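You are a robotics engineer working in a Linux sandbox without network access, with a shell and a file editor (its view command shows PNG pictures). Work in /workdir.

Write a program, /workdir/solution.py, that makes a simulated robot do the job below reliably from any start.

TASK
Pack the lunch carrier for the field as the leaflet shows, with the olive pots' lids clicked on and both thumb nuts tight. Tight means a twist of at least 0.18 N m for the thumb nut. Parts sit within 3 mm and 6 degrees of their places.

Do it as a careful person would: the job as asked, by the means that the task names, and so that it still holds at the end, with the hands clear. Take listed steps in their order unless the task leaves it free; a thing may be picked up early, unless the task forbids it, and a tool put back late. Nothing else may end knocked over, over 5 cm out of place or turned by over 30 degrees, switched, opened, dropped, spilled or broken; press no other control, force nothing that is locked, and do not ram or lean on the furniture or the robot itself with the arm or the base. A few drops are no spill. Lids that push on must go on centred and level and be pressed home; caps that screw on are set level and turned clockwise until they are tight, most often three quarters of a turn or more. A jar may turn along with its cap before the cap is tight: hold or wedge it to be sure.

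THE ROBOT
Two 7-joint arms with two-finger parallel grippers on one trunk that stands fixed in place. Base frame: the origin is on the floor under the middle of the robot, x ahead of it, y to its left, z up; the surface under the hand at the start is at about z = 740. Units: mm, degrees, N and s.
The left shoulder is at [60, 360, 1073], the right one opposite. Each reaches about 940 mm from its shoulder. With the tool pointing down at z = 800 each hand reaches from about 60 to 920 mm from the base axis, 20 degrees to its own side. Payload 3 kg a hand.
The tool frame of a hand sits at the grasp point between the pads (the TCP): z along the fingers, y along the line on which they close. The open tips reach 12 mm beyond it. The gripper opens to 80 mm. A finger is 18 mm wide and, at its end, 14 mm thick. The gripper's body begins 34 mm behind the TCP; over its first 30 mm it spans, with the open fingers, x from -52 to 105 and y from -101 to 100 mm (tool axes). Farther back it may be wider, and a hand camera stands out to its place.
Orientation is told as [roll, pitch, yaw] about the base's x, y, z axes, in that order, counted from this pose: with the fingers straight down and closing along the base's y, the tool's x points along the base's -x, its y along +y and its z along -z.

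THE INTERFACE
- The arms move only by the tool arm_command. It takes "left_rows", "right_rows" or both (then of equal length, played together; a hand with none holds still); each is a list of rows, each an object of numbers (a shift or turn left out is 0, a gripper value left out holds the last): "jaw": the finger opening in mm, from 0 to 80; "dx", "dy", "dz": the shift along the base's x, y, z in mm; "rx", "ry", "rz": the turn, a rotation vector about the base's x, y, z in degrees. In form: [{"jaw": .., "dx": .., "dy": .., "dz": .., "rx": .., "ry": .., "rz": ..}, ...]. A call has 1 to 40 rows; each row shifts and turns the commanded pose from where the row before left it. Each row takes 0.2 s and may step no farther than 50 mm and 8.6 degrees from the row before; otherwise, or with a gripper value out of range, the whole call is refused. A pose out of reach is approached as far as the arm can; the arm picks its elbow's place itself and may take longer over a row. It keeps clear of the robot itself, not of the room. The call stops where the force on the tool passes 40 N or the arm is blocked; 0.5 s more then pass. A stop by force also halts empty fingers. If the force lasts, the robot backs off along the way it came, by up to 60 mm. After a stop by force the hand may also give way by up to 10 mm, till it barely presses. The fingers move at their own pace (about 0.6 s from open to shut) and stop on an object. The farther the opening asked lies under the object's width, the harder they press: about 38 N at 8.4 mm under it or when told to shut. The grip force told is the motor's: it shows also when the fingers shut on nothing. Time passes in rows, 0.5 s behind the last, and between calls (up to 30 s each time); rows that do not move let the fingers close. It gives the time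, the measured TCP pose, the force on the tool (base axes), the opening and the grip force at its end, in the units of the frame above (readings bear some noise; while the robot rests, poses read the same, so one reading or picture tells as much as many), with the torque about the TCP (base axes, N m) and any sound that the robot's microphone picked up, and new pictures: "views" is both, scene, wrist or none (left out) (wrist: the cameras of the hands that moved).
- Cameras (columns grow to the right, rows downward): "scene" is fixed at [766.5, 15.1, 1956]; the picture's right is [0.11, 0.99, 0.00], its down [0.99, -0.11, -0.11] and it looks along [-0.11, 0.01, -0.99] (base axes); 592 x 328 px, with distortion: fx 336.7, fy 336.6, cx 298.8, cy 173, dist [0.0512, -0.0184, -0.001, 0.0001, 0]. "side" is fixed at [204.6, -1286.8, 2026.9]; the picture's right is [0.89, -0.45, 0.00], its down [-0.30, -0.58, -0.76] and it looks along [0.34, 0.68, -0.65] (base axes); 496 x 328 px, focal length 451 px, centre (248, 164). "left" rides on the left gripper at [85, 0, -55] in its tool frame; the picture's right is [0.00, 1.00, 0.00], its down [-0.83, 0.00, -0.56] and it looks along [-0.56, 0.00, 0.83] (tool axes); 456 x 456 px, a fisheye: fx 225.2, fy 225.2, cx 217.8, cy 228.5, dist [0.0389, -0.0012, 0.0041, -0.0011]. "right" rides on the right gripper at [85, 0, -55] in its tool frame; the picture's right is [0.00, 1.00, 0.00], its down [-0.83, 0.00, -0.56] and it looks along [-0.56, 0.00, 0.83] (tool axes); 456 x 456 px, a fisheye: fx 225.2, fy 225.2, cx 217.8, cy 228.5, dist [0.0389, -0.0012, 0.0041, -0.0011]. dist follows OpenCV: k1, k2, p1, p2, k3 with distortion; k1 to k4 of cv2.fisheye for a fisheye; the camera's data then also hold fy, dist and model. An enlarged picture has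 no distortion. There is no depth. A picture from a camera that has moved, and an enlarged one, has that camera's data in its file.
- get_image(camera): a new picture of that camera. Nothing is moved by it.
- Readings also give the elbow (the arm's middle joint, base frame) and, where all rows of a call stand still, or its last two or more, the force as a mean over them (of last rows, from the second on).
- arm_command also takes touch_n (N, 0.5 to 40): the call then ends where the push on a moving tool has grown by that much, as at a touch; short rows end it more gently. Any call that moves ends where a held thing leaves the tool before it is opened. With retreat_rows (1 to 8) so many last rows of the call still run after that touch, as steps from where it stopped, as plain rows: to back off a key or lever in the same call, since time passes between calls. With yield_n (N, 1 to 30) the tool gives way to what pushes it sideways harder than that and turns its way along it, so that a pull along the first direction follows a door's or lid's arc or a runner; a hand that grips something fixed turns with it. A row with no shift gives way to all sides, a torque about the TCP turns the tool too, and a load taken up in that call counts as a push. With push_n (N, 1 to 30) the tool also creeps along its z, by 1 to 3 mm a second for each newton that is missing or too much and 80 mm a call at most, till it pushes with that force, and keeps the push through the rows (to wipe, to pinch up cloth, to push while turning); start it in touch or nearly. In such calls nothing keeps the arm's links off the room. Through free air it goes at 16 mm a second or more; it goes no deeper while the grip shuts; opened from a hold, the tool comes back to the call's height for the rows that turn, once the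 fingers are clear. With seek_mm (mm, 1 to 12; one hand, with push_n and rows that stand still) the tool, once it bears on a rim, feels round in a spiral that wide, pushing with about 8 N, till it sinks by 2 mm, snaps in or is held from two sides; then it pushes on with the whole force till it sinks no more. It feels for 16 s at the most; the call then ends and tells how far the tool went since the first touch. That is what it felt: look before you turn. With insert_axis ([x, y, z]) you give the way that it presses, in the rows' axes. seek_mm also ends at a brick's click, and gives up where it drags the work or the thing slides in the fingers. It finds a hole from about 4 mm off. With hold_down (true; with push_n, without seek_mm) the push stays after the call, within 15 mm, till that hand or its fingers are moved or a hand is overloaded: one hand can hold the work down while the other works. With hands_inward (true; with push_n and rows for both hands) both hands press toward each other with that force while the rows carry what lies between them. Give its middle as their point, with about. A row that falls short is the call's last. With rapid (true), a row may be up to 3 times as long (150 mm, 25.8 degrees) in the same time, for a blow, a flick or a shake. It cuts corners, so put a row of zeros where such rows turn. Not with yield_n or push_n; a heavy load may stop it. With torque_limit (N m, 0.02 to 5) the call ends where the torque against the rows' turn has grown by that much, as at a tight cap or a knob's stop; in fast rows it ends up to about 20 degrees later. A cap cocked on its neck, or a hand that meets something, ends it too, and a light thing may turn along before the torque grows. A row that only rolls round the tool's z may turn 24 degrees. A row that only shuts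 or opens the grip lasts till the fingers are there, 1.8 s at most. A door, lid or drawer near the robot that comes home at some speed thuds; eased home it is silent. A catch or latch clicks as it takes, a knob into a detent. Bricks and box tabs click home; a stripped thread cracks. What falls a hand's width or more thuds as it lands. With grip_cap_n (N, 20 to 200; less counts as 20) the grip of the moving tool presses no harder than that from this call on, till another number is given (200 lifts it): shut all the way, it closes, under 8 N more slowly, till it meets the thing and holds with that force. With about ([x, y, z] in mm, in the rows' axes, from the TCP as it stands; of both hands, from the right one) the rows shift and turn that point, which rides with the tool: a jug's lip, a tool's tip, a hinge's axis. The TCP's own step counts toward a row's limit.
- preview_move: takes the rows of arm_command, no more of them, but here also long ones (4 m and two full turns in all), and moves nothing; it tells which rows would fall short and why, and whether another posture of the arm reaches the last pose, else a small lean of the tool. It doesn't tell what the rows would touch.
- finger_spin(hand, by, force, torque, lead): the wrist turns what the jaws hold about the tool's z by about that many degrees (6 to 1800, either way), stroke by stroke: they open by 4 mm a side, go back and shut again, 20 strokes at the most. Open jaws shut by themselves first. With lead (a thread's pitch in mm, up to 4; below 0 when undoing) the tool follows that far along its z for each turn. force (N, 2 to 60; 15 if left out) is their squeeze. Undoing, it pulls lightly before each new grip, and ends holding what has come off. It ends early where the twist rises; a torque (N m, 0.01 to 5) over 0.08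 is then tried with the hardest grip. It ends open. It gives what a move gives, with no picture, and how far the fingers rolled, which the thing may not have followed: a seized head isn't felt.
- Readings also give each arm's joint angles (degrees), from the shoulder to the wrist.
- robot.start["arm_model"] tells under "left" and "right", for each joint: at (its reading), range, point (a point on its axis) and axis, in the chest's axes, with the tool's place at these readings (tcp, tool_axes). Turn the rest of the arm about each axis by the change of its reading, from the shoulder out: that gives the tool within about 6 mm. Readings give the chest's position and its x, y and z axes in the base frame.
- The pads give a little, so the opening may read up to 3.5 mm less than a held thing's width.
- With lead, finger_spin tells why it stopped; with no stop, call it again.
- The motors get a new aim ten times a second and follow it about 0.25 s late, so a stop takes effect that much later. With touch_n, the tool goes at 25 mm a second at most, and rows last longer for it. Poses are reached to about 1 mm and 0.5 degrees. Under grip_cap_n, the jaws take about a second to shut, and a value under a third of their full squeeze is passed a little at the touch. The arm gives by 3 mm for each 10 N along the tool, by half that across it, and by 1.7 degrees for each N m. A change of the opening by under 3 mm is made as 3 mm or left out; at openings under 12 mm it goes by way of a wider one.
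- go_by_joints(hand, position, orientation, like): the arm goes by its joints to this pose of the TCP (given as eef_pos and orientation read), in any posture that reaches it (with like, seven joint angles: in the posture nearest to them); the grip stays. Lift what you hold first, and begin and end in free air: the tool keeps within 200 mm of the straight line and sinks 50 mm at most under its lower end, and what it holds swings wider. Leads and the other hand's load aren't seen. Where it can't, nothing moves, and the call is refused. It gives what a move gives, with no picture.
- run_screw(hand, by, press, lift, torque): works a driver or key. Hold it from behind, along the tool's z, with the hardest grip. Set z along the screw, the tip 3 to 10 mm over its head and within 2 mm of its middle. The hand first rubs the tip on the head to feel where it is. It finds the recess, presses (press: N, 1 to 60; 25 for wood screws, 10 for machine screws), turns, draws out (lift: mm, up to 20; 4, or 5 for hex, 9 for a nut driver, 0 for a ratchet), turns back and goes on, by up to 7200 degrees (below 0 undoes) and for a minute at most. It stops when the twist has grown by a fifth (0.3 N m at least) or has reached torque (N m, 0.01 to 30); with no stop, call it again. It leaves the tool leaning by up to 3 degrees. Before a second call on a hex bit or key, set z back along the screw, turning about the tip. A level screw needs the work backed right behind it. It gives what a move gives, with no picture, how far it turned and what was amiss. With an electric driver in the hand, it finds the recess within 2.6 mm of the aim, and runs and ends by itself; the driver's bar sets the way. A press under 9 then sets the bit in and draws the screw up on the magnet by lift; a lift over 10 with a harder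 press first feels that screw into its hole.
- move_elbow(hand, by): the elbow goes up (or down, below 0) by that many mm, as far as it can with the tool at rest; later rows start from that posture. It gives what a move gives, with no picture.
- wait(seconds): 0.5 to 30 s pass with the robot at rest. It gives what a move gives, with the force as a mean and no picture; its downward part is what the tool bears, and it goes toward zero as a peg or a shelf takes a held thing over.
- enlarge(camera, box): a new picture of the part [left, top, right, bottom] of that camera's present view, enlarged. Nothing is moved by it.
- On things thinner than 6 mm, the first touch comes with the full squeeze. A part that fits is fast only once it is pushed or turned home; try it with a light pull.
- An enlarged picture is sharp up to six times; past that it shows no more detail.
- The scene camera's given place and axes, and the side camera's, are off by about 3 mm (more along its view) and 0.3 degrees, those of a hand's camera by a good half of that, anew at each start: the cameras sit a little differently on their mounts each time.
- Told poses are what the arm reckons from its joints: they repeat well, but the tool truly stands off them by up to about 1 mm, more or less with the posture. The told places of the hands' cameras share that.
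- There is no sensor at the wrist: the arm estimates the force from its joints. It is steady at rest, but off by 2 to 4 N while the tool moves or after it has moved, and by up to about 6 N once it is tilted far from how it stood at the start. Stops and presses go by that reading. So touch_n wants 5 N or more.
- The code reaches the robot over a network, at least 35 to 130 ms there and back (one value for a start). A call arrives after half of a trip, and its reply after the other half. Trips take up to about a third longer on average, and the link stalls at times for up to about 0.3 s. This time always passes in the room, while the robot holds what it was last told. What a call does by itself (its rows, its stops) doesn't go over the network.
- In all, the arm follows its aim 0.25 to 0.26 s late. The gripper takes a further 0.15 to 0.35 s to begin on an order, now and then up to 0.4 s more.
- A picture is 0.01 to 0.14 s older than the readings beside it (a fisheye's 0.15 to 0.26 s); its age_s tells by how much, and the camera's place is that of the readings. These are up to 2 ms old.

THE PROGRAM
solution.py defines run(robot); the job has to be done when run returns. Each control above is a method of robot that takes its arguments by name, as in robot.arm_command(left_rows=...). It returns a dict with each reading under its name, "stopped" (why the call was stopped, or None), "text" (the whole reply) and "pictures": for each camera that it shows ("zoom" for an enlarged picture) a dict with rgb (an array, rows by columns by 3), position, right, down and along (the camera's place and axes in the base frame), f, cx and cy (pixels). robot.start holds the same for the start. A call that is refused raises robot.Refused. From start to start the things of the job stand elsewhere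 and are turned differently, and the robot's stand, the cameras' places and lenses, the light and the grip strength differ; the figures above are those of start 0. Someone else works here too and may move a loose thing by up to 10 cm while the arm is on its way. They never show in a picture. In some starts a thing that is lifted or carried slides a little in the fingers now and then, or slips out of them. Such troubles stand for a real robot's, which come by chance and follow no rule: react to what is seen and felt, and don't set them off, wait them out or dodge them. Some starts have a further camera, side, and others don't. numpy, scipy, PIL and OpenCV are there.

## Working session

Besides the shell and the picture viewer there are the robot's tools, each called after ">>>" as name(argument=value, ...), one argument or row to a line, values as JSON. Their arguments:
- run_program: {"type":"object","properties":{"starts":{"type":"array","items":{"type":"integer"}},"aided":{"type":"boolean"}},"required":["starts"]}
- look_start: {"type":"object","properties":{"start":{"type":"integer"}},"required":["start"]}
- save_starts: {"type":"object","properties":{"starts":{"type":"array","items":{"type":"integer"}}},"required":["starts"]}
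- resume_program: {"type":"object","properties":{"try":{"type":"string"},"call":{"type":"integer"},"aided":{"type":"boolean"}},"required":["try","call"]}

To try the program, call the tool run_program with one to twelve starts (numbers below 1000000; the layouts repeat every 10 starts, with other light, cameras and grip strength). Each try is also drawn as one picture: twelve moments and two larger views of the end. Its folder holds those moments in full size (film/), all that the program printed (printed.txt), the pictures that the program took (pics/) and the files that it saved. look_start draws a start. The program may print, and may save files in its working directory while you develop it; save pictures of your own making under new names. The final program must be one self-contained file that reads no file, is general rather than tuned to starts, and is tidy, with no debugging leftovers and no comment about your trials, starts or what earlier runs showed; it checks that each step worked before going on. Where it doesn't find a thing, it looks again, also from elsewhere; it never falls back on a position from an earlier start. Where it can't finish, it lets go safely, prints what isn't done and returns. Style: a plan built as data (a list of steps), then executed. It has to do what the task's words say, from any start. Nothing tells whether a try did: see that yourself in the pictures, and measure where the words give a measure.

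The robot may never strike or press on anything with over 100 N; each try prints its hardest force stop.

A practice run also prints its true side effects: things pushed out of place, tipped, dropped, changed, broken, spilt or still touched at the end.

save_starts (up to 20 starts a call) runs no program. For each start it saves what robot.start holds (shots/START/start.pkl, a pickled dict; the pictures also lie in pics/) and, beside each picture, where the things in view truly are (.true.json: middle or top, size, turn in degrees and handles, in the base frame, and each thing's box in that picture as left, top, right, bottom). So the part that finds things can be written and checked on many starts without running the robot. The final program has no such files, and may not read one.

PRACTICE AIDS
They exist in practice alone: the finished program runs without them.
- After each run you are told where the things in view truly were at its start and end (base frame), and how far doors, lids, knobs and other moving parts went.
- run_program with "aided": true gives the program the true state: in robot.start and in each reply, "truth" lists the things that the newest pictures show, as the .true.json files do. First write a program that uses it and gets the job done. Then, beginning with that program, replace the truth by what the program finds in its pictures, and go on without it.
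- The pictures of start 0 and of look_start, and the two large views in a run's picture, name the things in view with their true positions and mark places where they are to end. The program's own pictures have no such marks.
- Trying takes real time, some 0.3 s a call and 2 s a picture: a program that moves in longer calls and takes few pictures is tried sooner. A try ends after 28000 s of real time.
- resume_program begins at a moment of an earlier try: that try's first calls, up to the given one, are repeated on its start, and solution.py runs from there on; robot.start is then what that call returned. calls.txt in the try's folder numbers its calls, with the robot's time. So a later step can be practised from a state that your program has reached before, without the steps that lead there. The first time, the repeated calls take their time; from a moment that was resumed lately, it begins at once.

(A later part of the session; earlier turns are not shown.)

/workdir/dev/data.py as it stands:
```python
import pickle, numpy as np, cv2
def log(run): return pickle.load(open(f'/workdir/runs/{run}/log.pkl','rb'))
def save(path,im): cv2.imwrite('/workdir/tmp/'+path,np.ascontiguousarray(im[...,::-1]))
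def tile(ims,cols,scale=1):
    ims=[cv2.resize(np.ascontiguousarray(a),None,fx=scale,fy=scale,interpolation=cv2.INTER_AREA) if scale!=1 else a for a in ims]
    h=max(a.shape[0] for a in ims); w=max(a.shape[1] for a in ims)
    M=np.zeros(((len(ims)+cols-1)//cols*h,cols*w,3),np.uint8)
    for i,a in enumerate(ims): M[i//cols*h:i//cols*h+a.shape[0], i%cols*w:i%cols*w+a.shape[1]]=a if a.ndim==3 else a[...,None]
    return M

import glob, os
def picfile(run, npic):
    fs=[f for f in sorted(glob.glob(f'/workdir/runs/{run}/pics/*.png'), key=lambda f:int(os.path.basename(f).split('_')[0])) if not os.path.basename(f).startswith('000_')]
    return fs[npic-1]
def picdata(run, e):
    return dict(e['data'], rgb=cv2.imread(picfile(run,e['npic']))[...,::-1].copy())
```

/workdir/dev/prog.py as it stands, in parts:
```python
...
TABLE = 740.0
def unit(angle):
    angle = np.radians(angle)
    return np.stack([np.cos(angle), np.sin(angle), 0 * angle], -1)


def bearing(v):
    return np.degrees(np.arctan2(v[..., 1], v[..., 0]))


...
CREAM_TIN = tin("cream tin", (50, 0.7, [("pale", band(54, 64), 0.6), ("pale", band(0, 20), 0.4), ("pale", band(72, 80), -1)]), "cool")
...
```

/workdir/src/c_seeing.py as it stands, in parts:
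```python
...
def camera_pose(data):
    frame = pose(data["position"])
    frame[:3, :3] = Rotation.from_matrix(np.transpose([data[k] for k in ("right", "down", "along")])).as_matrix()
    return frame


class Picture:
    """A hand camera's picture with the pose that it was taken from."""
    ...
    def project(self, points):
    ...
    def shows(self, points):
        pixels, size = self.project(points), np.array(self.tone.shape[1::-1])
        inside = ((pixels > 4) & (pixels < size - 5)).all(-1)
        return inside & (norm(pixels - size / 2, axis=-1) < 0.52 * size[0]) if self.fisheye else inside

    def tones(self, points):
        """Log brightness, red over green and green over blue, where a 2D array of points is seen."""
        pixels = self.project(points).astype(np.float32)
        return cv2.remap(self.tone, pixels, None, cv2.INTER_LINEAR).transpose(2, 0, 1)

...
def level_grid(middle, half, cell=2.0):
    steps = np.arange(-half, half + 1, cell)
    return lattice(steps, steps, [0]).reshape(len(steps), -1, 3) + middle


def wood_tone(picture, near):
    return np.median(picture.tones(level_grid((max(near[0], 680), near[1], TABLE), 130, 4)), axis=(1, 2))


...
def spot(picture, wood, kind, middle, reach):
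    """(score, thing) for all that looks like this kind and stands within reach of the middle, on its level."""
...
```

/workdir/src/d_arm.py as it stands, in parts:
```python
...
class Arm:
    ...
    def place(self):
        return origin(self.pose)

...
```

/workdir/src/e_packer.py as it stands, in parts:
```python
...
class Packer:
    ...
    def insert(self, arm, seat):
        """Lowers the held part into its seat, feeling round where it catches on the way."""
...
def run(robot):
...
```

```bash
cd /workdir && cat src/b_parts.py
```

```text
# ------------------------------------------------------------------------------------------- parts

STUD_OFFSET = 79.0      # from the carrier's middle to either rod
STUD_HEIGHT = 190.0
NUT_SEAT = 186.5        # where a nut rests before it is turned
THREAD = 0.8            # its pitch
TIN_RADIUS = 65.3
LEANS = (0, -5, 5, -10, 10, -15, 15, -22, 22, -28, 28)     # of the hand, to make room for it


@dataclass(frozen=True, eq=False)
class Kind:
    """What is known of a kind of part: its shape, its looks and how it is held."""
    name: str
    radius: float           # of its footprint
    body: np.ndarray        # points that the hand has to keep clear of
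    marks: tuple            # for spotting: (height, least score, [(colour, region, weight)])
    outline: list           # for measuring: [(shade that is stronger inside, samples, points of a convex shape)]
    grips: list = ()        # [(cost, the tool's pose in the part's frame)]
    jaws: tuple = ()        # opening to approach with, to ask for, to read when held, to let go with
    squeeze: float = 20     # N
    fold: int = 72          # in how many turns about its axis it looks the same
    least_fit: float = 0.33
    fallen: "Kind" = None   # the same part lying on its side

    @property
    def eared(self):
        """Whether it spans both rods, so that its yaw counts."""
        return self.fold <= 2

    @property
    def height(self):
        return self.body[:, 2].max()


def band(inner, outer):
    return lambda x, y: (np.hypot(x, y) >= inner) & (np.hypot(x, y) <= outer)


def strip(inner, outer, low, high):
    return lambda x, y: (abs(x) >= inner) & (abs(x) <= outer) & (y >= low) & (y <= high)


def lean_cost(angle):
    return 0.04 * abs(angle) + (angle / 21) ** 4


def round_grips(tip, offsets=(0,)):
    """Grips across a round part with the fingertips at this height, leaning and off-centre."""
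    grips = []
    for pitch, offset in itertools.product(LEANS, offsets):
        cos, sin, _ = unit(pitch)
        grips.append((lean_cost(pitch) + 0.15 * abs(offset), hand_pose((6 * sin - offset, 0, tip + 12 * cos), 0, pitch)))
    return grips


def tin(name, marks, shade, **more):
    """A tin is pinched by its wall: best upright with the camera over the nearer ear, else leaning, for more reach."""
    def pinch(angle, side, pitch):
        return hand_pose(63.5 * unit(angle) + 48 * UP, angle + 90 * side, pitch)

    ears = [edge for x in (-STUD_OFFSET, STUD_OFFSET)
            for edge in (("cool", 24, rings((10.8, 45.5), x=x)), ("warm", 24, rings((5.4, 45.5), x=x)))]
    grips = [(0.1 * abs(abs(angle - 90) - 23), pinch(angle, np.sign(90 - angle), 0)) for angle in (55, 67, 113, 125)]
    grips += [(3.5 + 0.06 * abs(pitch), pinch(90 + angle, side, pitch))
              for angle, side, pitch in lattice((-66, -45, -23, 23, 45, 66), (-1, 1), (0, -15, 15, -28, 28, 40))]
    return Kind(name, TIN_RADIUS, rings((62, 54), (62, 44), (62, 30), (66, 54), (65, 30), (65, 10)), marks,
                [(shade, 120, rings((65.1, 53), (64, 0)))] + ears, grips, (20, 0, 4.5, 14), 200, fold=2, **more)


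FRAME = Kind("frame", 64, rings((64, 4)),
             (4, 0.66, [("pale", band(0, 60), 0.5), ("pale", band(0, 10), 0.5), ("pale", band(68, 76), -1)]),
             [("cool", 120, rings((64.2, 4), (64.2, 0)))]
             + [("cool", 40, lattice((58 * side, 90.5 * side), (-12, 12), [4])) for side in (-1, 1)], fold=2)
RED_TIN = tin("red tin", (45, 0.5, [("red", band(0, 62), 1), ("red", band(72, 80), -1)]), "red", least_fit=0.22)
BLUE_TIN = tin("blue tin", (45, 0.5, [("blue", band(0, 62), 1), ("blue", band(72, 80), -1)]), "cool")
CREAM_TIN = tin("cream tin", (50, 0.7, [("pale", band(54, 64), 0.6), ("pale", band(0, 20), 0.4), ("pale", band(72, 80), -1)]), "cool")
PEPPER = Kind("pepper", 20.5, rings((18.5, 36), (20.5, 26), (20.5, 15)),
              (32, 0.55, [("yellow", band(15, 20), 1), ("yellow", band(0, 9), -0.7), ("yellow", band(25, 29), -0.7)]),
              [("green", 100, rings((16.5, 3), (20.4, 17), (20.4, 24), (18, 35))), ("red", 50, rings((13.6, 36)))],
              round_grips(21, (0, -4, 4)), (55, 30, 38.5, 43))
POT = Kind("olive pot", 24, rings((24, 28), (24, 15)),
           (26, 0.6, [("cool", band(0, 22), 0.6), ("dark", band(0, 20), 0.4), ("cool", band(28, 34), -1)]),
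           [("light", 80, rings((23.8, 28))), ("dark", 80, rings((22.4, 28)))],
           round_grips(20, (0, -4, 4)), (62, 39, 47, 52), least_fit=0.45)
POT_LID = Kind("pot lid", 27, rings((27.3, 10), (27.3, 3)),
               (8, 0.55, [("green", band(0, 26), 1), ("green", band(31, 35), -0.7)]),
               [("green", 100, rings((26.6, 9.5), (26.6, 0)))],
               round_grips(3.5, (0, -4, 4)), (68, 46, 54, 59), least_fit=0.4)
BREAD = Kind("bread", 53, rings((53, 12), (46, 23), (36, 23)),
             (18, 0.44, [("crust", band(32, 49), 1), ("crust", band(0, 20), -0.7), ("crust", band(58, 64), -0.7)]),
             [("crust", 120, rings((51.5, 12), (48, 20), (48, 4))), ("hole", 80, rings((28, 12)))],
             round_grips(7), (12, 29, 25, 15), least_fit=0.19)
COVER = Kind("carrier lid", 66, np.concatenate([rings((66, 9)), rings((12.5, 22))]),
             (12, 0.7, [("pale", band(25, 62), 0.6), ("dark", band(0, 9), 0.4), ("pale", band(70, 78), -1)]),
             [("light", 120, rings((65.1, 6))), ("dark", 60, rings((12.8, 21), (12.8, 10)))],
             round_grips(12), (40, 16, 25.5, 31), least_fit=0.45)
BAR = lattice(np.arange(-91, 92, 7), (-12, 12), (0, 4))
WOOD = np.concatenate([7 * unit(np.arange(0, 360, 30))[:, [2, 0, 1]] + [x, 0, 34.5] for x in (-27, -9, 9, 27)])
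ON_SIDE = pose((0, 34.2, 11.8), (98, 0, 0))
FALLEN_HANDLE = Kind("fallen handle", 38, carried(ON_SIDE, np.concatenate([BAR, WOOD])),
                     (10, 0.77, [("dark", strip(0, 24, -4, 4), 0.54), ("dark", strip(0, 24, -22, -14), -0.54),
                                 ("cool", strip(0, 86, 30, 34), 0.46), ("cool", strip(50, 86, 0, 16), -0.46)]),
                     [("cool", 120, carried(ON_SIDE, BAR)), ("dark", 80, carried(ON_SIDE, WOOD))],
                     [(0.1 * abs(x), hand_pose((x, 0, 14), yaw)) for yaw in (0, 180) for x in (0, -12, 12)],
                     (22, 0, 14, 30), 200, fold=1, least_fit=0.46)
HANDLE = Kind("handle", 12, np.concatenate([BAR, WOOD, lattice((-41, 41), [0], (15, 30))]),
              (5, 0.7, [("cool", strip(45, 90, -11, 11), 1), ("cool", strip(0, 100, 16, 24), -0.6),
                        ("cool", strip(0, 100, -24, -16), -0.6), ("cool", strip(94, 100, -16, 16), -0.1)]),
              [("cool", 160, BAR)] + [("warm", 16, rings((2.9, 4), x=x)) for x in (-STUD_OFFSET, STUD_OFFSET)],
              [(lean_cost(roll) + 0.1 * abs(x), hand_pose((x, 0, 34), 0, 0, roll) @ pose(-4 * UP))
               for roll in LEANS for x in (0, -10, 10, -19, 19)],
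              (30, 0, 14, 26), 200, fold=2, least_fit=0.35, fallen=FALLEN_HANDLE)
NUT = Kind("thumb nut", 13, rings((13, 13)),
           (11, 0.6, [("yellow", band(4, 12), 1), ("yellow", band(17, 23), -1.5), ("dark", band(4, 12), -0.3)]),
           [("yellow", 80, rings((12.5, 13), (12.5, 0))), ("dark", 30, rings((2.55, 13)))],
           round_grips(4), (40, 0, 25, 32), 25, least_fit=0.45)
KINDS = (FRAME, RED_TIN, BLUE_TIN, CREAM_TIN, PEPPER, POT, POT_LID, BREAD, COVER, HANDLE, NUT)

# From above, a stud's tip is a grey disc in a faintly beige chamfer on the grey shoulder of its rod.
STUD = Kind("stud", 4.5, rings(*lattice([4.5], np.arange(10, 191, 9))), (),
            [(shade, 40, rings((1.48, STUD_HEIGHT))) for shade in ("grey", None)]
            + [(shade, 40, rings((2.5, STUD_HEIGHT - 1))) for shade in ("beige", None)], least_fit=0.32)


@dataclass(eq=False)
class Thing:
    kind: Kind
    pose: np.ndarray

    @property
    def place(self):
        return origin(self.pose)

    @property
    def opening(self):
        """Of the jaws that come for it: wide on the table, narrow in the carrier."""
        return self.kind.jaws[0 if self.place[2] < TABLE + 2 else 3]

    def body(self):
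        return carried(self.pose, self.kind.body)

    def footprint(self):
        points = level_grid(self.place, 96, 6).reshape(-1, 3)
        return points[self.room(points) < 3]

    def room(self, points):
        """How far these points lie outside its footprint, ears and bar included."""
        local = carried(inv(self.pose), points)[..., :2]
        room = norm(local, axis=-1) - self.kind.radius
        if self.kind.eared:
            room = np.minimum(room, np.hypot(np.maximum(abs(local[..., 0]) - STUD_OFFSET, 0), local[..., 1]) - 13)
        return room
```

```bash
cd /workdir && ls runs | sed 's/_.*//' | uniq -c | tail -9 | tr '\n' ' '; echo; head -c 700 runs/027_start1/printed.txt; echo; ls runs/027_start1; for r in runs/02[4-6]_* runs/030_start{28,45,48}; do [ -f $r/dbg.txt ] && grep -E "INJECT|LANDED" $r/dbg.txt | tr -d '\n' | sed 's/  INJECT/\n/g' | sed 's/\.0//g' | cut -c1-110; done | tail -60
```

```text
     10 022       2 023      10 024       1 025       1 026       6 027      12 028       1 029      12 030 
, 0, 740.0), (83, 90, 736.0)]
DROP pot lid moving 205 [(34, 0, 740.0)]
DROP bread moving 205 [(53, 0, 740.0)]
DROP blue tin moving 205 [(45, 0, 740.0)]
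DROP carrier lid moving 206 [(55, 0, 740.0)]
end
calls 258 real 606 clock None

calls.txt
dbg.txt
film.png
log.pkl
printed.txt
snaps.pkl
solution.py
texts.txt

 pepper short 43  LANDED [([753, 2, 786], 0)]
 olive pot over 111  LANDED [([761, -29, 816], 0), ([760, 31, 816], 0)]
 bread short 8  LANDED [([771, 0, 864], 0)]
 carrier lid short 20  LANDED [([778, -11, 912], 22)]
 handle short 17  LANDED [([778, 18, 941], 8)]

 pepper over 36  LANDED [([787, -22, 771], 0)]
 blue tin short 72  LANDED [([793, -62, 951], 13)]
 olive pot over 111  LANDED [([763, -28, 816], 0), ([760, 34, 816], 0)]
 pot lid over 43  LANDED [([762, -26, 829], 0), ([756, 35, 828], 0)]
 cream tin short 44  LANDED [([693, 138, 769], 1)]

 handle short 56  LANDED [([617, 17, 749], 98)]
 thumb nut short 8  LANDED [([757, -163, 746], 0)]
```

```bash
cd /workdir && cat runs/027_*/printed.txt | grep DROP | python3 -c "
import sys,re,collections
D=collections.defaultdict(list)
for l in sys.stdin:
    m=re.match(r'DROP (.*) (\w+) (-?\d+) (\[.*\])',l)
    if not m: continue
    L=eval(m[4])
    D[m[1]].append(m[2][0]+m[3]+':'+('/'.join(f'{a[1]}' for a in L if a[1]>3) or 'ok'))
for k,v in D.items(): print(k,' '.join(v))
"; grep -h -E "INJ|DROP" runs/024_start1/dbg.txt | head -5; cat src/c_seeing.py
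```

```text
pot lid s156:ok m205:ok m205:ok m205:ok m206:ok m205:ok
bread m205:ok m205:ok s146:ok s149:ok m206:ok s129:ok
blue tin m206:ok m205:ok m206:ok s103:ok s107:ok m206:ok
carrier lid m206:ok m206:ok m205:ok m206:ok s43:ok m206:ok

# ------------------------------------------------------------------------------------------ seeing

SHADES = {
    "light": lambda light, rg, gb: light,
    "dark": lambda light, rg, gb: -light,
    "red": lambda light, rg, gb: rg,
    "yellow": lambda light, rg, gb: gb,
    "green": lambda light, rg, gb: np.minimum(-rg, gb),
    "warm": lambda light, rg, gb: rg + gb,
    "cool": lambda light, rg, gb: -rg - gb,
    "beige": lambda light, rg, gb: 3 * (rg + gb),
    "grey": lambda light, rg, gb: -3 * (rg + gb),
    "crust": lambda light, rg, gb: light + gb,
    "hole": lambda light, rg, gb: -light - gb,
}


def camera_pose(data):
    frame = pose(data["position"])
    frame[:3, :3] = Rotation.from_matrix(np.transpose([data[k] for k in ("right", "down", "along")])).as_matrix()
    return frame


class Picture:
    """A hand camera's picture with the pose that it was taken from."""

    def __init__(self, data, camera):
        self.data, self.camera, self.eye = data, camera, origin(camera)
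        self.fisheye = data.get("model") == "fisheye"
        red, green, blue = np.log(cv2.GaussianBlur(data["rgb"].astype(np.float32), (0, 0), 0.6) + 6).transpose(2, 0, 1)
        self.tone = np.dstack([(red + green + blue) / 3, red - green, green - blue])

    def project(self, points):
        data = self.data
        local = carried(inv(self.camera), points)
        if self.fisheye:
            radius = norm(local[..., :2], axis=-1) + 1e-9
            angle = np.arctan2(radius, local[..., 2])
            scale = angle * np.polyval([*data["dist"][::-1], 1], angle ** 2) / radius
        else:
            scale = 1 / np.maximum(local[..., 2], 1)
        return local[..., :2] * scale[..., None] * [data["f"], data.get("fy", data["f"])] + [data["cx"], data["cy"]]

    def shows(self, points):
        pixels, size = self.project(points), np.array(self.tone.shape[1::-1])
        inside = ((pixels > 4) & (pixels < size - 5)).all(-1)
        return inside & (norm(pixels - size / 2, axis=-1) < 0.52 * size[0]) if self.fisheye else inside

    def tones(self, points):
        """Log brightness, red over green and green over blue, where a 2D array of points is seen."""
        pixels = self.project(points).astype(np.float32)
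        return cv2.remap(self.tone, pixels, None, cv2.INTER_LINEAR).transpose(2, 0, 1)

    def contrast(self, shade, points, outward):
        """From -1 to 1: how much stronger the shade is inside these edge points than outside.

        Without a shade: how much more the picture changes across the edge than along it.
        """
        inner, outer = self.tones(points - outward), self.tones(points + outward)
        if shade is None:
            along = np.cross(points - self.eye, outward) / norm(points - self.eye, axis=-1, keepdims=True)
            across, along = norm(inner - outer, axis=0), norm(self.tones(points - along) - self.tones(points + along), axis=0)
            return (across - along) / (across + along + 0.05)
        step = SHADES[shade](*inner) - SHADES[shade](*outer)
        return step / (abs(step) + 0.1)


def ramp(x, low, high):
    return np.clip((x - low) / (high - low), 0, 1)


def colours(picture, points, wood):
    """How well each colour, as it differs from the table's wood, matches what is seen at these points."""
    light, rg, gb = picture.tones(points) - wood[:, None, None]
    cool = ramp(-rg - gb, 0.1, 0.25) * ramp(-gb, 0.02, 0.1)
    rough = cv2.blur(abs(light - cv2.blur(light, (3, 3))), (3, 3))
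    return {"red": ramp(rg, 0.3, 0.55), "blue": ramp(-rg, 0.2, 0.35) * ramp(-gb, 0.3, 0.45),
            "green": ramp(-rg, 0.22, 0.32) * ramp(gb, -0.2, -0.1), "yellow": ramp(gb - rg, 0.08, 0.22),
            "cool": cool, "pale": cool * ramp(light, -0.6, -0.3), "dark": ramp(-light, 0.15, 0.45),
            "crust": ramp(rough, 0.008, 0.02) * ramp(cv2.blur(rg + gb, (3, 3)), -0.05, 0.08)}


def level_grid(middle, half, cell=2.0):
    steps = np.arange(-half, half + 1, cell)
    return lattice(steps, steps, [0]).reshape(len(steps), -1, 3) + middle


def wood_tone(picture, near):
    return np.median(picture.tones(level_grid((max(near[0], 680), near[1], TABLE), 130, 4)), axis=(1, 2))


def ear_yaw(picture, wood, middle):
    """The direction in which metal stands out on both sides of a rim round this middle."""
    yaws = np.arange(0, 180, 2.0)
    ears = colours(picture, middle + unit(yaws)[:, None] * np.r_[-88:-73, 74:89][:, None], wood)["pale"]
    return yaws[gaussian_filter1d(ears.mean(1), 2.5, mode="wrap").argmax()]


def spot(picture, wood, kind, middle, reach):
    """(score, thing) for all that looks like this kind and stands within reach of the middle, on its level."""
    height, least, marks = kind.marks
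    cells = level_grid(middle + height * UP, reach + 100)
    seen = colours(picture, cells, wood)
    offsets = level_grid(0, 100)
    yaws = [0.0] if kind.radius > 60 or not kind.eared else np.arange(0, 360 / kind.fold, 5)

    def mean(colour, mask):
        return cv2.filter2D(seen[colour], -1, mask.astype(np.float32) / mask.sum())

    scores = np.array([sum(weight * mean(colour, region(offsets @ unit(yaw), offsets @ unit(yaw + 90)))
                           for colour, region, weight in marks) for yaw in yaws])
    score = scores.max(0)
    found = []
    for i, j in np.argwhere((score == cv2.dilate(score, np.ones((13, 13)))) & (score > least) & (apart(cells, middle) < reach)):
        yaw = ear_yaw(picture, wood, cells[i, j]) if kind.eared and len(yaws) == 1 else yaws[scores[:, i, j].argmax()]
        found.append((score[i, j], Thing(kind, upright(cells[i, j] - height * UP, yaw))))
    return found


def silhouette(points, eye, count):
    """Evenly spaced points on the outline of a convex shape as the eye sees it, with their outward normals."""
    middle = points.mean(0)
    rays = points - eye
    flat = rays @ np.linalg.svd([middle - eye])[2][1:].T / (rays @ (middle - eye))[:, None] * norm(middle - eye) ** 2
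    corners = points[cv2.convexHull(flat.astype(np.float32), returnPoints=False)[:, 0]]
    sides = np.roll(corners, -1, 0) - corners
    ends = np.cumsum(norm(sides, axis=1))
    spaced = (np.arange(count) + 0.5) / count * ends[-1]
    i = np.searchsorted(ends, spaced)
    along = sides[i] / norm(sides[i], axis=1, keepdims=True)
    edge = corners[i] + sides[i] - along * (ends[i] - spaced)[:, None]
    normal = np.cross(along, edge - eye)
    return edge, normal / norm(normal, axis=1, keepdims=True) * np.sign(((edge - middle) * normal).sum(1, keepdims=True))


def fit(pictures, outline, guess, reach, free=(0, 1), axes=None):
    """The pose near the guess at which an outline matches the pictures best, and how well (0 to 1).

    free lists what may change, of the shifts (0 to 2) and turns (3 to 5) in the given axes (the part's own
    if left out). A search over a grid comes first, then least squares on the nearest edges.
    """
    axes = guess if axes is None else axes
    size = max(norm(carried(inv(axes) @ guess, points), axis=1).max() for _, _, points in outline)
    twists = np.diag([1, 1, 1] + [1 / size] * 3)[list(free)]
    middle = carried(guess, outline[0][2].mean(0))
    pixel = 1 / norm(np.diff(pictures[0].project([middle, middle + pictures[0].camera[:3, 0]]), axis=0))
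    steps = np.linspace(-1, 1, int(2500 ** (1 / len(free))) | 1)
    for span in (reach, reach / 4, 0, 0, 0):
        edges = []
        for picture, (shade, count, points) in itertools.product(pictures, outline):
            edge, normal = silhouette(carried(guess, points), picture.eye, count // 2 if span else count)
            local = carried(inv(axes), edge)
            motion = (twists[:, None, :3] + np.cross(twists[:, None, 3:], local)) @ axes[:3, :3].T
            edges.append((picture, shade, edge, normal, motion))
        if span:
            trials = span * lattice(*[steps] * len(free))
            width = max(0.7 * span * (steps[1] - steps[0]), 1.5 * pixel)
            score = sum((picture.contrast(shade, edge + np.tensordot(trials, motion, 1), width * normal)
                         * picture.shows(edge)).sum(1) for picture, shade, edge, normal, motion in edges)
            change = trials[np.argmax(score - 0.1 * norm(trials, axis=1) / span)]
        else:
            offsets = np.linspace(-1, 1, 61) * max(min(1.2, 0.1 * np.ptp(outline[0][2][:, 0])), 3 * pixel)
            strength = np.hstack([picture.contrast(shade, edge + offsets[:, None, None] * normal, 1.5 * pixel * normal)
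                                  for picture, shade, edge, normal, _ in edges])
            strength = gaussian_filter1d(strength, 0.7 * pixel / (offsets[1] - offsets[0]), axis=0)
            shown = np.concatenate([picture.shows(edge) for picture, _, edge, _, _ in edges])
            miss = offsets[strength.argmax(0)]
            weight = shown * strength.max(0).clip(0) * (1 - (miss / offsets[-1]) ** 2)
            lever = np.hstack([(motion * normal).sum(-1) for *_, normal, motion in edges]) * weight
            change = np.linalg.solve(lever @ lever.T + 0.3 * np.eye(len(free)), lever @ (weight * miss))
        twist = change @ twists
        guess = axes @ pose(twist[:3], np.degrees(twist[3:])) @ inv(axes) @ guess
    return guess, weight.sum() / max(shown.sum(), len(shown) / 3)


def solve_mount(sightings, point):
    """How a camera sits off its told pose, from (picture, point as seen in it) pairs of one fixed point.

    Also gives the largest miss that is left.
    """
    def misses(values):
        mount, result = pose(values[:3], values[3:6]), []
        for picture, seen in sightings:
            ray = carried(inv(picture.camera), seen)
            local = carried(inv(camera_pose(picture.data) @ mount), point + values[6:])
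            result.append(local[:2] - ray[:2] / ray[2] * local[2])
        return np.ravel(result)

    spread = np.array([1.5, 1.5, 1.5, 0.25, 0.25, 0.25, 20, 20, 1])
    values = least_squares(lambda v: np.r_[misses(v) / 0.2, v / spread], np.zeros(9)).x
    return pose(values[:3], values[3:6]), abs(misses(values)).max()
grep: runs/024_start1/dbg.txt: No such file or directory
```

```bash
cd /workdir && cat runs/027_*/dbg.txt | grep DROP | python3 -c "
import sys,re,collections
D=collections.defaultdict(list)
for l in sys.stdin:
    m=re.match(r'\s*DROP (.*) (\w+) (-?\d+) (\[.*\])',l)
    if not m: continue
    L=eval(m[4])
    D[m[1]].append(m[2][0]+':'+(str(min(L)[1]) if L else '?'))
for k,v in D.items(): print(k,' '.join(v))
"; cat src/a_geometry.py; cat dev/show.py; ls runs/030_start37 runs/030_start37/pics | head -20; ls runs/030_start37/pics | wc -l; du -sh runs
```

```text
handle s:98 m:0 m:0 m:98 m:98
pepper m:0 s:0 s:0 s:0 s:0 s:0 m:0 m:0 s:89 s:0 s:0 m:0 m:0 s:0 s:0 m:0 s:0 m:0 m:0 m:0 m:0 s:0 m:0 m:0
red tin s:0 m:0 s:0 m:0 m:0 s:0
cream tin s:0 m:0 m:0 s:0 s:0
thumb nut s:0 m:0 m:0 s:0 s:0 s:0
olive pot m:0 m:0 s:0 m:0 s:0 s:0 m:0 s:0 m:0 s:0 m:0 m:0
pot lid m:180 s:0 m:0 m:0 m:0 s:0 m:0 m:0 m:180 m:0
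bread m:0 m:0 s:0 s:0 m:0 s:0
blue tin m:0 m:0 m:0 s:0 s:0 m:0
carrier lid m:0 m:0 m:0 m:0 s:0 m:0
"""Packs the lunch carrier as its leaflet shows.

Lengths are in mm, angles in degrees. A pose is a 4x4 matrix in the base frame. A part's own frame
sits in the middle of its foot, with x along its ears or its bar.

The hand cameras find the parts by colour and measure them by their outlines. The arms lower
everything by touch, and each step is looked over before the next begins.
"""
import itertools
from contextlib import suppress
from dataclasses import dataclass

import cv2
import numpy as np
from numpy.linalg import inv, norm
from scipy.ndimage import gaussian_filter1d
from scipy.optimize import least_squares
from scipy.spatial.transform import Rotation


class Trouble(Exception):
    """Something did not go as expected; the step may be tried again."""


# ---------------------------------------------------------------------------------------- geometry

UP = np.array([0.0, 0.0, 1.0])
TABLE = 740.0


def unit(angle):
    angle = np.radians(angle)
    return np.stack([np.cos(angle), np.sin(angle), 0 * angle], -1)


def bearing(v):
    return np.degrees(np.arctan2(v[..., 1], v[..., 0]))


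def wrap(angle, period=360):
    return (angle + period / 2) % period - period / 2


def pose(shift=(0, 0, 0), turn=(0, 0, 0)):
    """The pose (or poses) with this position and rotation vector."""
    shift, turn = np.broadcast_arrays(np.asarray(shift, float), np.asarray(turn, float))
    result = np.zeros(shift.shape[:-1] + (4, 4))
    result[..., :3, :3] = Rotation.from_rotvec(turn.copy(), degrees=True).as_matrix()
    result[..., :3, 3] = shift
    result[..., 3, 3] = 1
    return result


def upright(position, yaw=0.0):
    return pose(position, np.multiply.outer(yaw, UP))


def hand_pose(position, yaw, pitch=0.0, roll=0.0):
    """A tool pose from the angles in which the robot tells it."""
    return upright(position, yaw) @ pose(turn=(0, pitch, 0)) @ pose(turn=(roll, 0, 0)) @ pose(turn=(0, 180, 0))


def origin(frame):
    return frame[..., :3, 3]


def rotation_vector(frame):
    return Rotation.from_matrix(frame[:3, :3]).as_rotvec(degrees=True)


def carried(frame, points):
    """Points given in a frame, in the axes that the frame is given in."""
    return np.asarray(points, float) @ frame[:3, :3].T + origin(frame)


def raised(frame, by):
    return pose(by * UP) @ frame


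def at_height(frame, z):
    return raised(frame, z - origin(frame)[2])


def apart(a, b):
    """The distance between points as seen from above."""
    return norm(np.asarray(a)[..., :2] - np.asarray(b)[..., :2], axis=-1)


def rings(*circles, x=0.0):
    """Points on level circles (radius, height) round an upright axis through (x, 0)."""
    return np.concatenate([r * unit(np.linspace(0, 360, int(24 + 2.5 * r), endpoint=False)) + [x, 0, h]
                           for r, h in circles])


def lattice(*axes):
    return np.array(list(itertools.product(*axes)), float)

import sys; sys.path.insert(0,'/workdir/dev')
from data import *; from prog import *
KN={k.name:k for k in KINDS+(STUD,FALLEN_HANDLE)}
def draw(run,e,poses=None,size=360):
    d=picdata(run,e); P=Picture(d,e['camera']); a=d['rgb'].copy(); s=size/a.shape[0]; a=cv2.resize(a,None,fx=s,fy=s,interpolation=cv2.INTER_AREA)
    for T,col in poses or ((e['guess'],(0,255,255)),(e['found'],(255,0,0))):
        for _,c,pts in KN[e['name']].outline[:e['edges']]:
            ed,_=silhouette(carried(T,pts),P.eye,c//2)
            for p in P.project(ed): cv2.circle(a,tuple(((p+0.5)*s-0.5).round().astype(int).tolist()),1 if col==(255,0,0) else 0,col,-1)
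    cv2.putText(a,f"p{e['npic']} {e['score']:.2f}",(3,14),0,0.5,(255,255,0),1)
    return a
if __name__=='__main__':
    run=sys.argv[1]; cols=int(sys.argv[2]); size=int(sys.argv[3]); L={e['npic']:e for e in log(run)}
    save('m.png',tile([draw(run,L[int(n)],size=size) for n in sys.argv[4:]],cols))
runs/030_start37:
calls.txt
dbg.txt
film
film.png
log.pkl
pics
printed.txt
snaps.pkl
solution.py
texts.txt

runs/030_start37/pics:
000_left.json
000_left.png
000_right.json
000_right.png
000_scene.json
000_scene.png
000_side.json
306
1.7G	runs
```

```bash
cd /workdir && tail -n 32 runs/030_start28/dbg.txt | cut -c1-170; echo ------; grep -n "INJECT cream" runs/030_start41/dbg.txt runs/030_start45/dbg.txt; awk '/INJECT cream/{f=1} f' runs/030_start41/dbg.txt | grep -v " pair " | cut -c1-170 | head -30
```

```text
  grip handle [([-0.0, -0.0, 5.0], 99.0)]
    stop: stopped in row 9 (left hand) : the held thing left the tool; the commanded pose is now th [[714.4, 195.2, 984.7]] [[2.3, -1.8, 0.3]]
    heard: thud
put handle: the handle has left the fingers
  #957 new [] gone [('thumb nut', 606, -369)]
  #959 p241 fit fallen handle 0.22 at [722.5 -11.6 740. ] yaw -80.4 d [-0.35  2.52 -5.41]
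  #959 p241 fit fallen handle 0.52 at [638.5  79.8 740. ] yaw -27.5 d [ 1.84 -3.06 -2.48] | err [ -5.5 -10.2   5. ] yaw -27.0 tilt 98
  #959 p241 fit fallen handle 0.24 at [767.3 -52.7 740. ] yaw -22.7 d [-8.95 -1.19 -2.72]
  #959 new [('fallen handle', 638, 83)] gone []
  #962 p242 fit fallen handle 0.28 at [663.  122.6 740. ] yaw 152.7 d [ 7.26 -4.46 -2.29]
  #962 p242 fit fallen handle 0.25 at [613.1 136.8 740. ] yaw 163.6 d [6.64 1.01 3.63]
  #964 p243 fit fallen handle 0.66 at [636.6  75.5 740. ] yaw -27.3 d [-2.8  -0.64  2.69] | err [ -7.4 -14.5   5. ] yaw -27.0 tilt 98
  #964 p243 fit fallen handle 0.22 at [724.4  32.5 740. ] yaw -102.8 d [-0.18  1.06  7.2 ]
  #966 p244 fit stud 0.63 at [776.9  84.8 740. ] yaw -89.0 d [-1.18  1.11]
  #969 p245 fit stud 0.52 at [777.1 -73.2 740. ] yaw -89.0 d [-1.13 -1.5 ]
  #971 p246 fit fallen handle 0.69 at [638.9  78.1 740. ] yaw -27.4 d [-3.55  0.71 -2.37] | err [ -5.1 -11.9   5. ] yaw -27.0 tilt 98
  #971 p246 fit fallen handle 0.27 at [727.9  35.4 740. ] yaw -111.9 d [2.91 4.03 8.12]
  #971 p246 fit fallen handle 0.25 at [745.  59. 740.] yaw -125.3 d [-0.07  1.46  4.74]
  #972 p247 fit fallen handle 0.59 at [638.5  77.7 740. ] yaw -27.2 d [-3.81  0.13 -2.23] | err [ -5.5 -12.3   5. ] yaw -27.0 tilt 98
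  grip fallen handle [([-27.0, -0.0, 0.0], 37.1)]
  #976 p248 fit fallen handle 0.29 at [639.4  82.5 740. ] yaw -27.1 d [-1.35  4.73  0.08] | err [-4.6 -7.5  5. ] yaw -27.0 tilt 98
put handle: the fallen handle has been moved
  #980 p249 fit stud 0.56 at [777.1  84.8 740. ] yaw -89.9 d [-0.04  0.16]
  #982 p250 fit stud 0.54 at [777.3 -73.3 740. ] yaw -89.9 d [0.06 0.17]
  #984 p251 fit fallen handle 0.65 at [638.5  78.6 740. ] yaw -27.3 d [-2.79  0.36 -2.34] | err [ -5.5 -11.4   5. ] yaw -27.0 tilt 98
  #984 p251 fit fallen handle 0.23 at [726.5  37.6 740. ] yaw -98.4 d [-12.75   2.53  -3.37]
  #985 p252 fit fallen handle 0.61 at [637.6  78.2 740. ] yaw -27.2 d [-3.42 -0.41 -2.2 ] | err [ -6.4 -11.8   5. ] yaw -27.0 tilt 98
  grip fallen handle [([-27.0, -0.0, 0.0], 38.3)]
  #989 p253 fit fallen handle 0.30 at [639.4  81.8 740. ] yaw -27.0 d [-0.04  3.95  0.17] | err [-4.6 -8.2  5. ] yaw -27.0 tilt 98
put handle: the fallen handle has been moved
gave up on: put handle
Not done: put handle; put right nut; tighten right nut; put left nut; tighten left nut
------
runs/030_start41/dbg.txt:198:  INJECT cream tin short 62
runs/030_start45/dbg.txt:297:  INJECT cream tin short 44
  INJECT cream tin short 62
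  LANDED [([754.0, 49.0, 943.0], 33)]
put cream tin: INJ cream tin
  #598 new [] gone [('handle', 739, -128)]
  #603 new [('cream tin', 623, 61)] gone []
  #605 p153 fit stud 0.68 at [758.4  81.8 740. ] yaw -88.5 d [0.49 0.09]
  #607 p154 fit stud 0.65 at [762.  -76.2 740. ] yaw -88.5 d [ 0.55 -0.38]
  #609 new [] gone [('cream tin', 623, 61)]
  #619 new [('cream tin', 622, 61)] gone []
  #621 new [] gone [('cream tin', 622, 61)]
  #631 new [('cream tin', 623, 61)] gone []
  #633 new [] gone [('cream tin', 623, 61)]
  #643 new [('cream tin', 624, 63)] gone []
  #645 new [] gone [('cream tin', 624, 63)]
  #655 new [('cream tin', 621, 61)] gone []
  #657 new [] gone [('cream tin', 621, 61)]
put cream tin: no cream tin is to be found
  #667 new [('cream tin', 623, 62)] gone []
  #669 p180 fit stud 0.66 at [758.5  81.9 740. ] yaw -88.7 d [-0.15  0.14]
  #671 p181 fit stud 0.65 at [762.2 -76.3 740. ] yaw -88.7 d [0.1  0.22]
  #673 new [] gone [('cream tin', 623, 62)]
  #683 new [('cream tin', 623, 61)] gone []
  #685 new [] gone [('cream tin', 623, 61)]
  #695 new [('cream tin', 621, 62)] gone []
  #697 new [] gone [('cream tin', 621, 62)]
  #707 new [('cream tin', 622, 62)] gone []
  #709 new [] gone [('cream tin', 622, 62)]
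  #719 new [('cream tin', 622, 61)] gone []
  #721 new [] gone [('cream tin', 622, 61)]
put cream tin: no cream tin is to be found
```

```bash
cd /workdir && cat dev/data.py; grep -n -E "^(603|609|611)\b|^ *(603|609)\b" runs/030_start41/calls.txt | cut -c1-200; ls runs/030_start41/pics | grep -E "^15[2-6]"; awk '/INJECT cream/{f=1} f' runs/030_start45/dbg.txt | grep -v " pair " | cut -c1-170 | head -16
```

```text
import pickle, numpy as np, cv2
def log(run): return pickle.load(open(f'/workdir/runs/{run}/log.pkl','rb'))
def save(path,im): cv2.imwrite('/workdir/tmp/'+path,np.ascontiguousarray(im[...,::-1]))
def tile(ims,cols,scale=1):
    ims=[cv2.resize(np.ascontiguousarray(a),None,fx=scale,fy=scale,interpolation=cv2.INTER_AREA) if scale!=1 else a for a in ims]
    h=max(a.shape[0] for a in ims); w=max(a.shape[1] for a in ims)
    M=np.zeros(((len(ims)+cols-1)//cols*h,cols*w,3),np.uint8)
    for i,a in enumerate(ims): M[i//cols*h:i//cols*h+a.shape[0], i%cols*w:i%cols*w+a.shape[1]]=a if a.ndim==3 else a[...,None]
    return M

import glob, os
def picfile(run, npic):
    fs=[f for f in sorted(glob.glob(f'/workdir/runs/{run}/pics/*.png'), key=lambda f:int(os.path.basename(f).split('_')[0])) if not os.path.basename(f).startswith('000_')]
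    return fs[npic-1]
def picdata(run, e):
    return dict(e['data'], rgb=cv2.imread(picfile(run,e['npic']))[...,::-1].copy())
603:603 1216.7 s get_image
609:609 1231.2 s get_image
611:611 1241.1 s arm_command
  INJECT cream tin short 44
    heard: thud
  LANDED [([693.0, 138.0, 769.0], 1)]
put cream tin: INJ cream tin
  #930 new [('thumb nut', 619, -352)] gone []
  #935 new [('cream tin', 688, 138)] gone [('handle', 705, 212)]
  #937 new [] gone [('cream tin', 688, 138)]
  #942 new [('cream tin', 688, 143)] gone []
  #945 new [('handle', 699, 213)] gone []
  #949 p244 fit stud 0.68 at [753.6  83.6 740. ] yaw -85.6 d [0.01 0.24]
  #951 p245 fit stud 0.66 at [765.5 -73.9 740. ] yaw -85.6 d [-0.09  0.1 ]
  #953 new [] gone [('cream tin', 694, 133), ('handle', 699, 213)]
  #961 new [('cream tin', 688, 139)] gone []
  #963 new [] gone [('cream tin', 688, 139)]
  #966 new [('bread', 630, -97)] gone [('bread', 634, -82)]
  #968 new [('cream tin', 688, 143)] gone []
```

```bash
cd /workdir && cat > dev/raw.py <<'E'
import sys,json; sys.path.insert(0,'/workdir/dev')
from data import *
def load(run,n):
    f=picfile(run,n); d=json.load(open(f[:-4]+'.json')); d['rgb']=cv2.imread(f)[...,::-1].copy(); return d
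if __name__=='__main__':
    cols,size=int(sys.argv[1]),int(sys.argv[2]); ims=[]
    for a in sys.argv[3:]:
        if 'start' in a: run=a; continue
        im=cv2.imread(picfile(run,int(a)))[...,::-1]; s=size/im.shape[0]; im=cv2.resize(im,None,fx=s,fy=s,interpolation=cv2.INTER_AREA); cv2.putText(im,run[-2:]+':'+a,(3,14),0,0.5,(255,255,0),1); ims.append(im)
    save('m.png',tile(ims,cols))
E
python3 dev/raw.py 3 400 030_start41 152 155 030_start45 246 030_start28 247 248 030_start46 100; cat $(ls runs/030_start41/pics/*.json | tail -1) | head -c 600
```

```text
{"position": [621.4, 60.8, 1029.7], "right": [0.003, 1.0, 0.0044], "down": [0.826, -0.005, 0.5638], "along": [0.5638, 0.0019, -0.8259], "f": 225.2, "cx": 217.8, "cy": 228.5, "fy": 225.2, "dist": [0.0389, -0.0012, 0.0041, -0.0011], "model": "fisheye", "age_s": 0.19}
```

View /workdir/tmp/m.png

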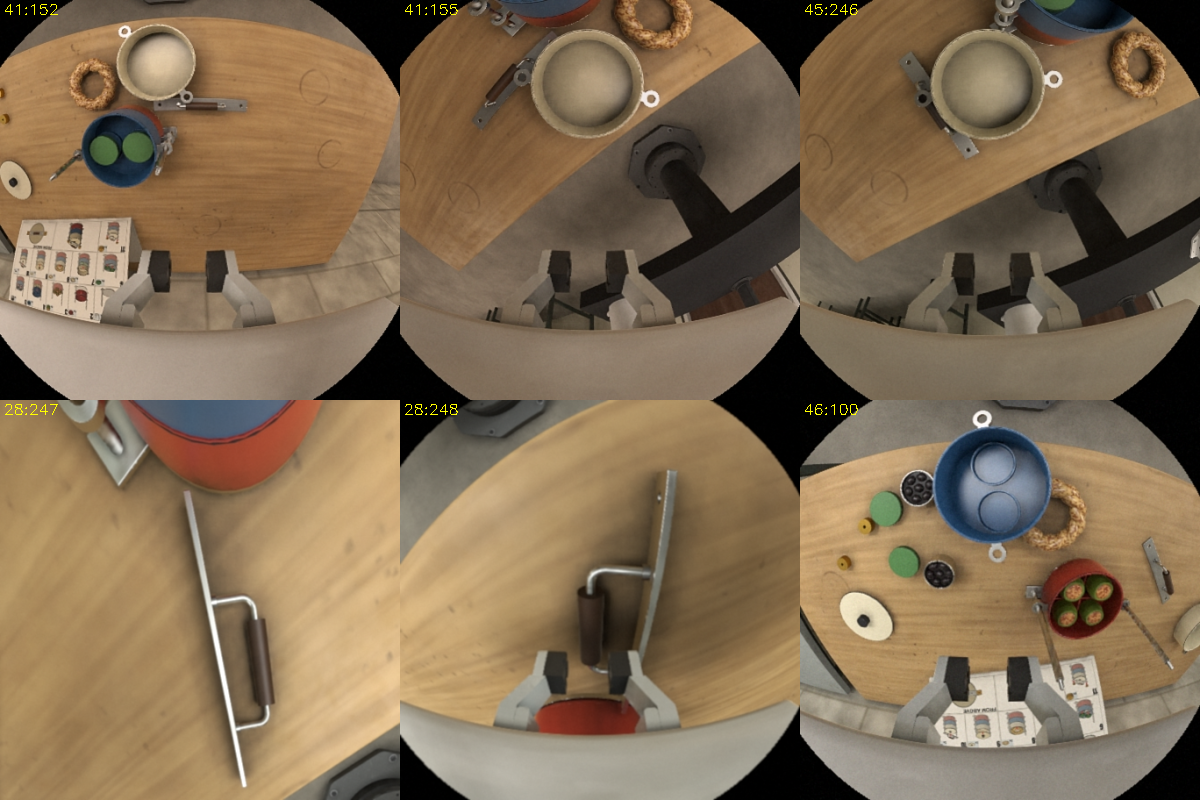

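```bash
cd /workdir && ls dev shots | tr '\n' ' '; cat > tmp/t1.py <<'E'
import sys; sys.path.insert(0,'/workdir/dev')
from raw import *; from prog import *
import dataclasses
np.set_printoptions(precision=2,suppress=True)
for run,n in (('030_start41',152),('030_start41',155),('030_start45',246)):
    d=load(run,n); P=Picture(d,camera_pose(d)); middle=np.r_[P.eye[:2]+70*unit(bearing(P.camera[:3,2]))[:2],TABLE]
    w=wood_tone(P,middle); k=dataclasses.replace(CREAM_TIN,marks=(50,0.3,CREAM_TIN.marks[2]))
    print(run,n,w,[(round(float(s),2),t.place[:2]) for s,t in spot(P,w,k,middle,0.7*(P.eye[2]-TABLE))])
E
python3 tmp/t1.py
```

```text
dev: aid.py base0.py base1.py build.sh cal0.py core1.py data.py debug.py drops.py fake.py fit.py geo.py geo2.py inject.py losses.py mont.py prog.py raw.py resume.py see.py show.py slides.py spins.py sub.py t.py util.py vis.py  shots: 0 1 10 11 12 13 14 15 16 17 18 19 2 3 4 5 6 7 8 9 030_start41 152 [4.72 0.28 0.4 ] [(0.36, array([518.45, -34.4 ])), (0.33, array([526.45,  -8.4 ])), (0.38, array([526.45, 287.6 ])), (0.36, array([528.45, 235.6 ])), (0.34, array([530.45, 187.6 ])), (0.72, array([624.45,  59.6 ])), (0.57, array([644.45,  81.6 ])), (0.31, array([686.45,  73.6 ]))]
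030_start41 155 [4.51 0.26 0.31] [(0.5, array([376.21, 130.54])), (0.31, array([602.21,  54.54])), (0.35, array([630.21,  68.54])), (0.33, array([744.21,  72.54]))]
030_start45 246 [4.67 0.22 0.35] [(0.45, array([685.94, 159.34])), (0.48, array([691.94, 133.34])), (0.46, array([717.94, 147.34]))]
```

```bash
cd /workdir && cat > tmp/t2.py <<'E'
import sys; sys.path.insert(0,'/workdir/dev')
from raw import *; from prog import *
np.set_printoptions(precision=3,suppress=True)
def wood2(P,near):
    pts=level_grid((760,P.eye[1],TABLE),200,8).reshape(1,-1,3)
    ok=P.shows(pts)&(P.project(pts)[...,1]<0.65*456)
    return np.median(P.tones(pts)[:,ok],axis=1)
def wood3(P,near):
    pts=level_grid((760,P.eye[1],TABLE),200,8).reshape(1,-1,3)
    t=P.tones(pts)[:,P.shows(pts)]
    w=t[1]+t[2]
    return np.median(t[:,(w>np.percentile(w,45))],axis=1)
out=[[],[],[]]
for r in sorted(glob.glob('/workdir/runs/030_*'))+sorted(glob.glob('/workdir/runs/028_*')):
    for cam in ('left','right'):
        W=[]
        for f in sorted(glob.glob(f'{r}/pics/*_{cam}.png')):
            d=json.load(open(f[:-4]+'.json'))
            if d['position'][2]<1025 or '000_' in f: continue
            d['rgb']=cv2.imread(f)[...,::-1].copy(); P=Picture(d,camera_pose(d)); m=np.r_[P.eye[:2]+70*unit(bearing(P.camera[:3,2]))[:2],TABLE]
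            if abs(d['position'][2]-1030)>2 and abs(d['position'][2]-1135)>2 and abs(d['position'][2]-1060)>2: continue
            W.append([wood_tone(P,m),wood2(P,m),wood3(P,m)])
        W=np.array(W)
        for i in range(3): out[i].append(W[:,i]-np.median(W[:,0],0))
for o in out:
    o=np.concatenate(o); print(len(o),np.percentile(o,[0,1,10,50,90,99,100],axis=0).T)
E
python3 tmp/t2.py
```

```text
1434 [[-0.398 -0.308 -0.139  0.     0.111  0.181  0.231]
 [-0.19  -0.095 -0.01   0.     0.01   0.018  0.027]
 [-0.322 -0.063 -0.03   0.     0.016  0.028  0.051]]
1434 [[-0.414 -0.241 -0.14  -0.019  0.078  0.142  0.2  ]
 [-0.025 -0.016 -0.005  0.004  0.012  0.02   0.032]
 [-0.054 -0.033 -0.012  0.008  0.024  0.034  0.048]]
1434 [[-0.503 -0.337 -0.175 -0.064  0.026  0.09   0.142]
 [-0.009 -0.003  0.008  0.019  0.028  0.038  0.384]
 [-0.027 -0.002  0.008  0.028  0.04   0.05   0.062]]
```

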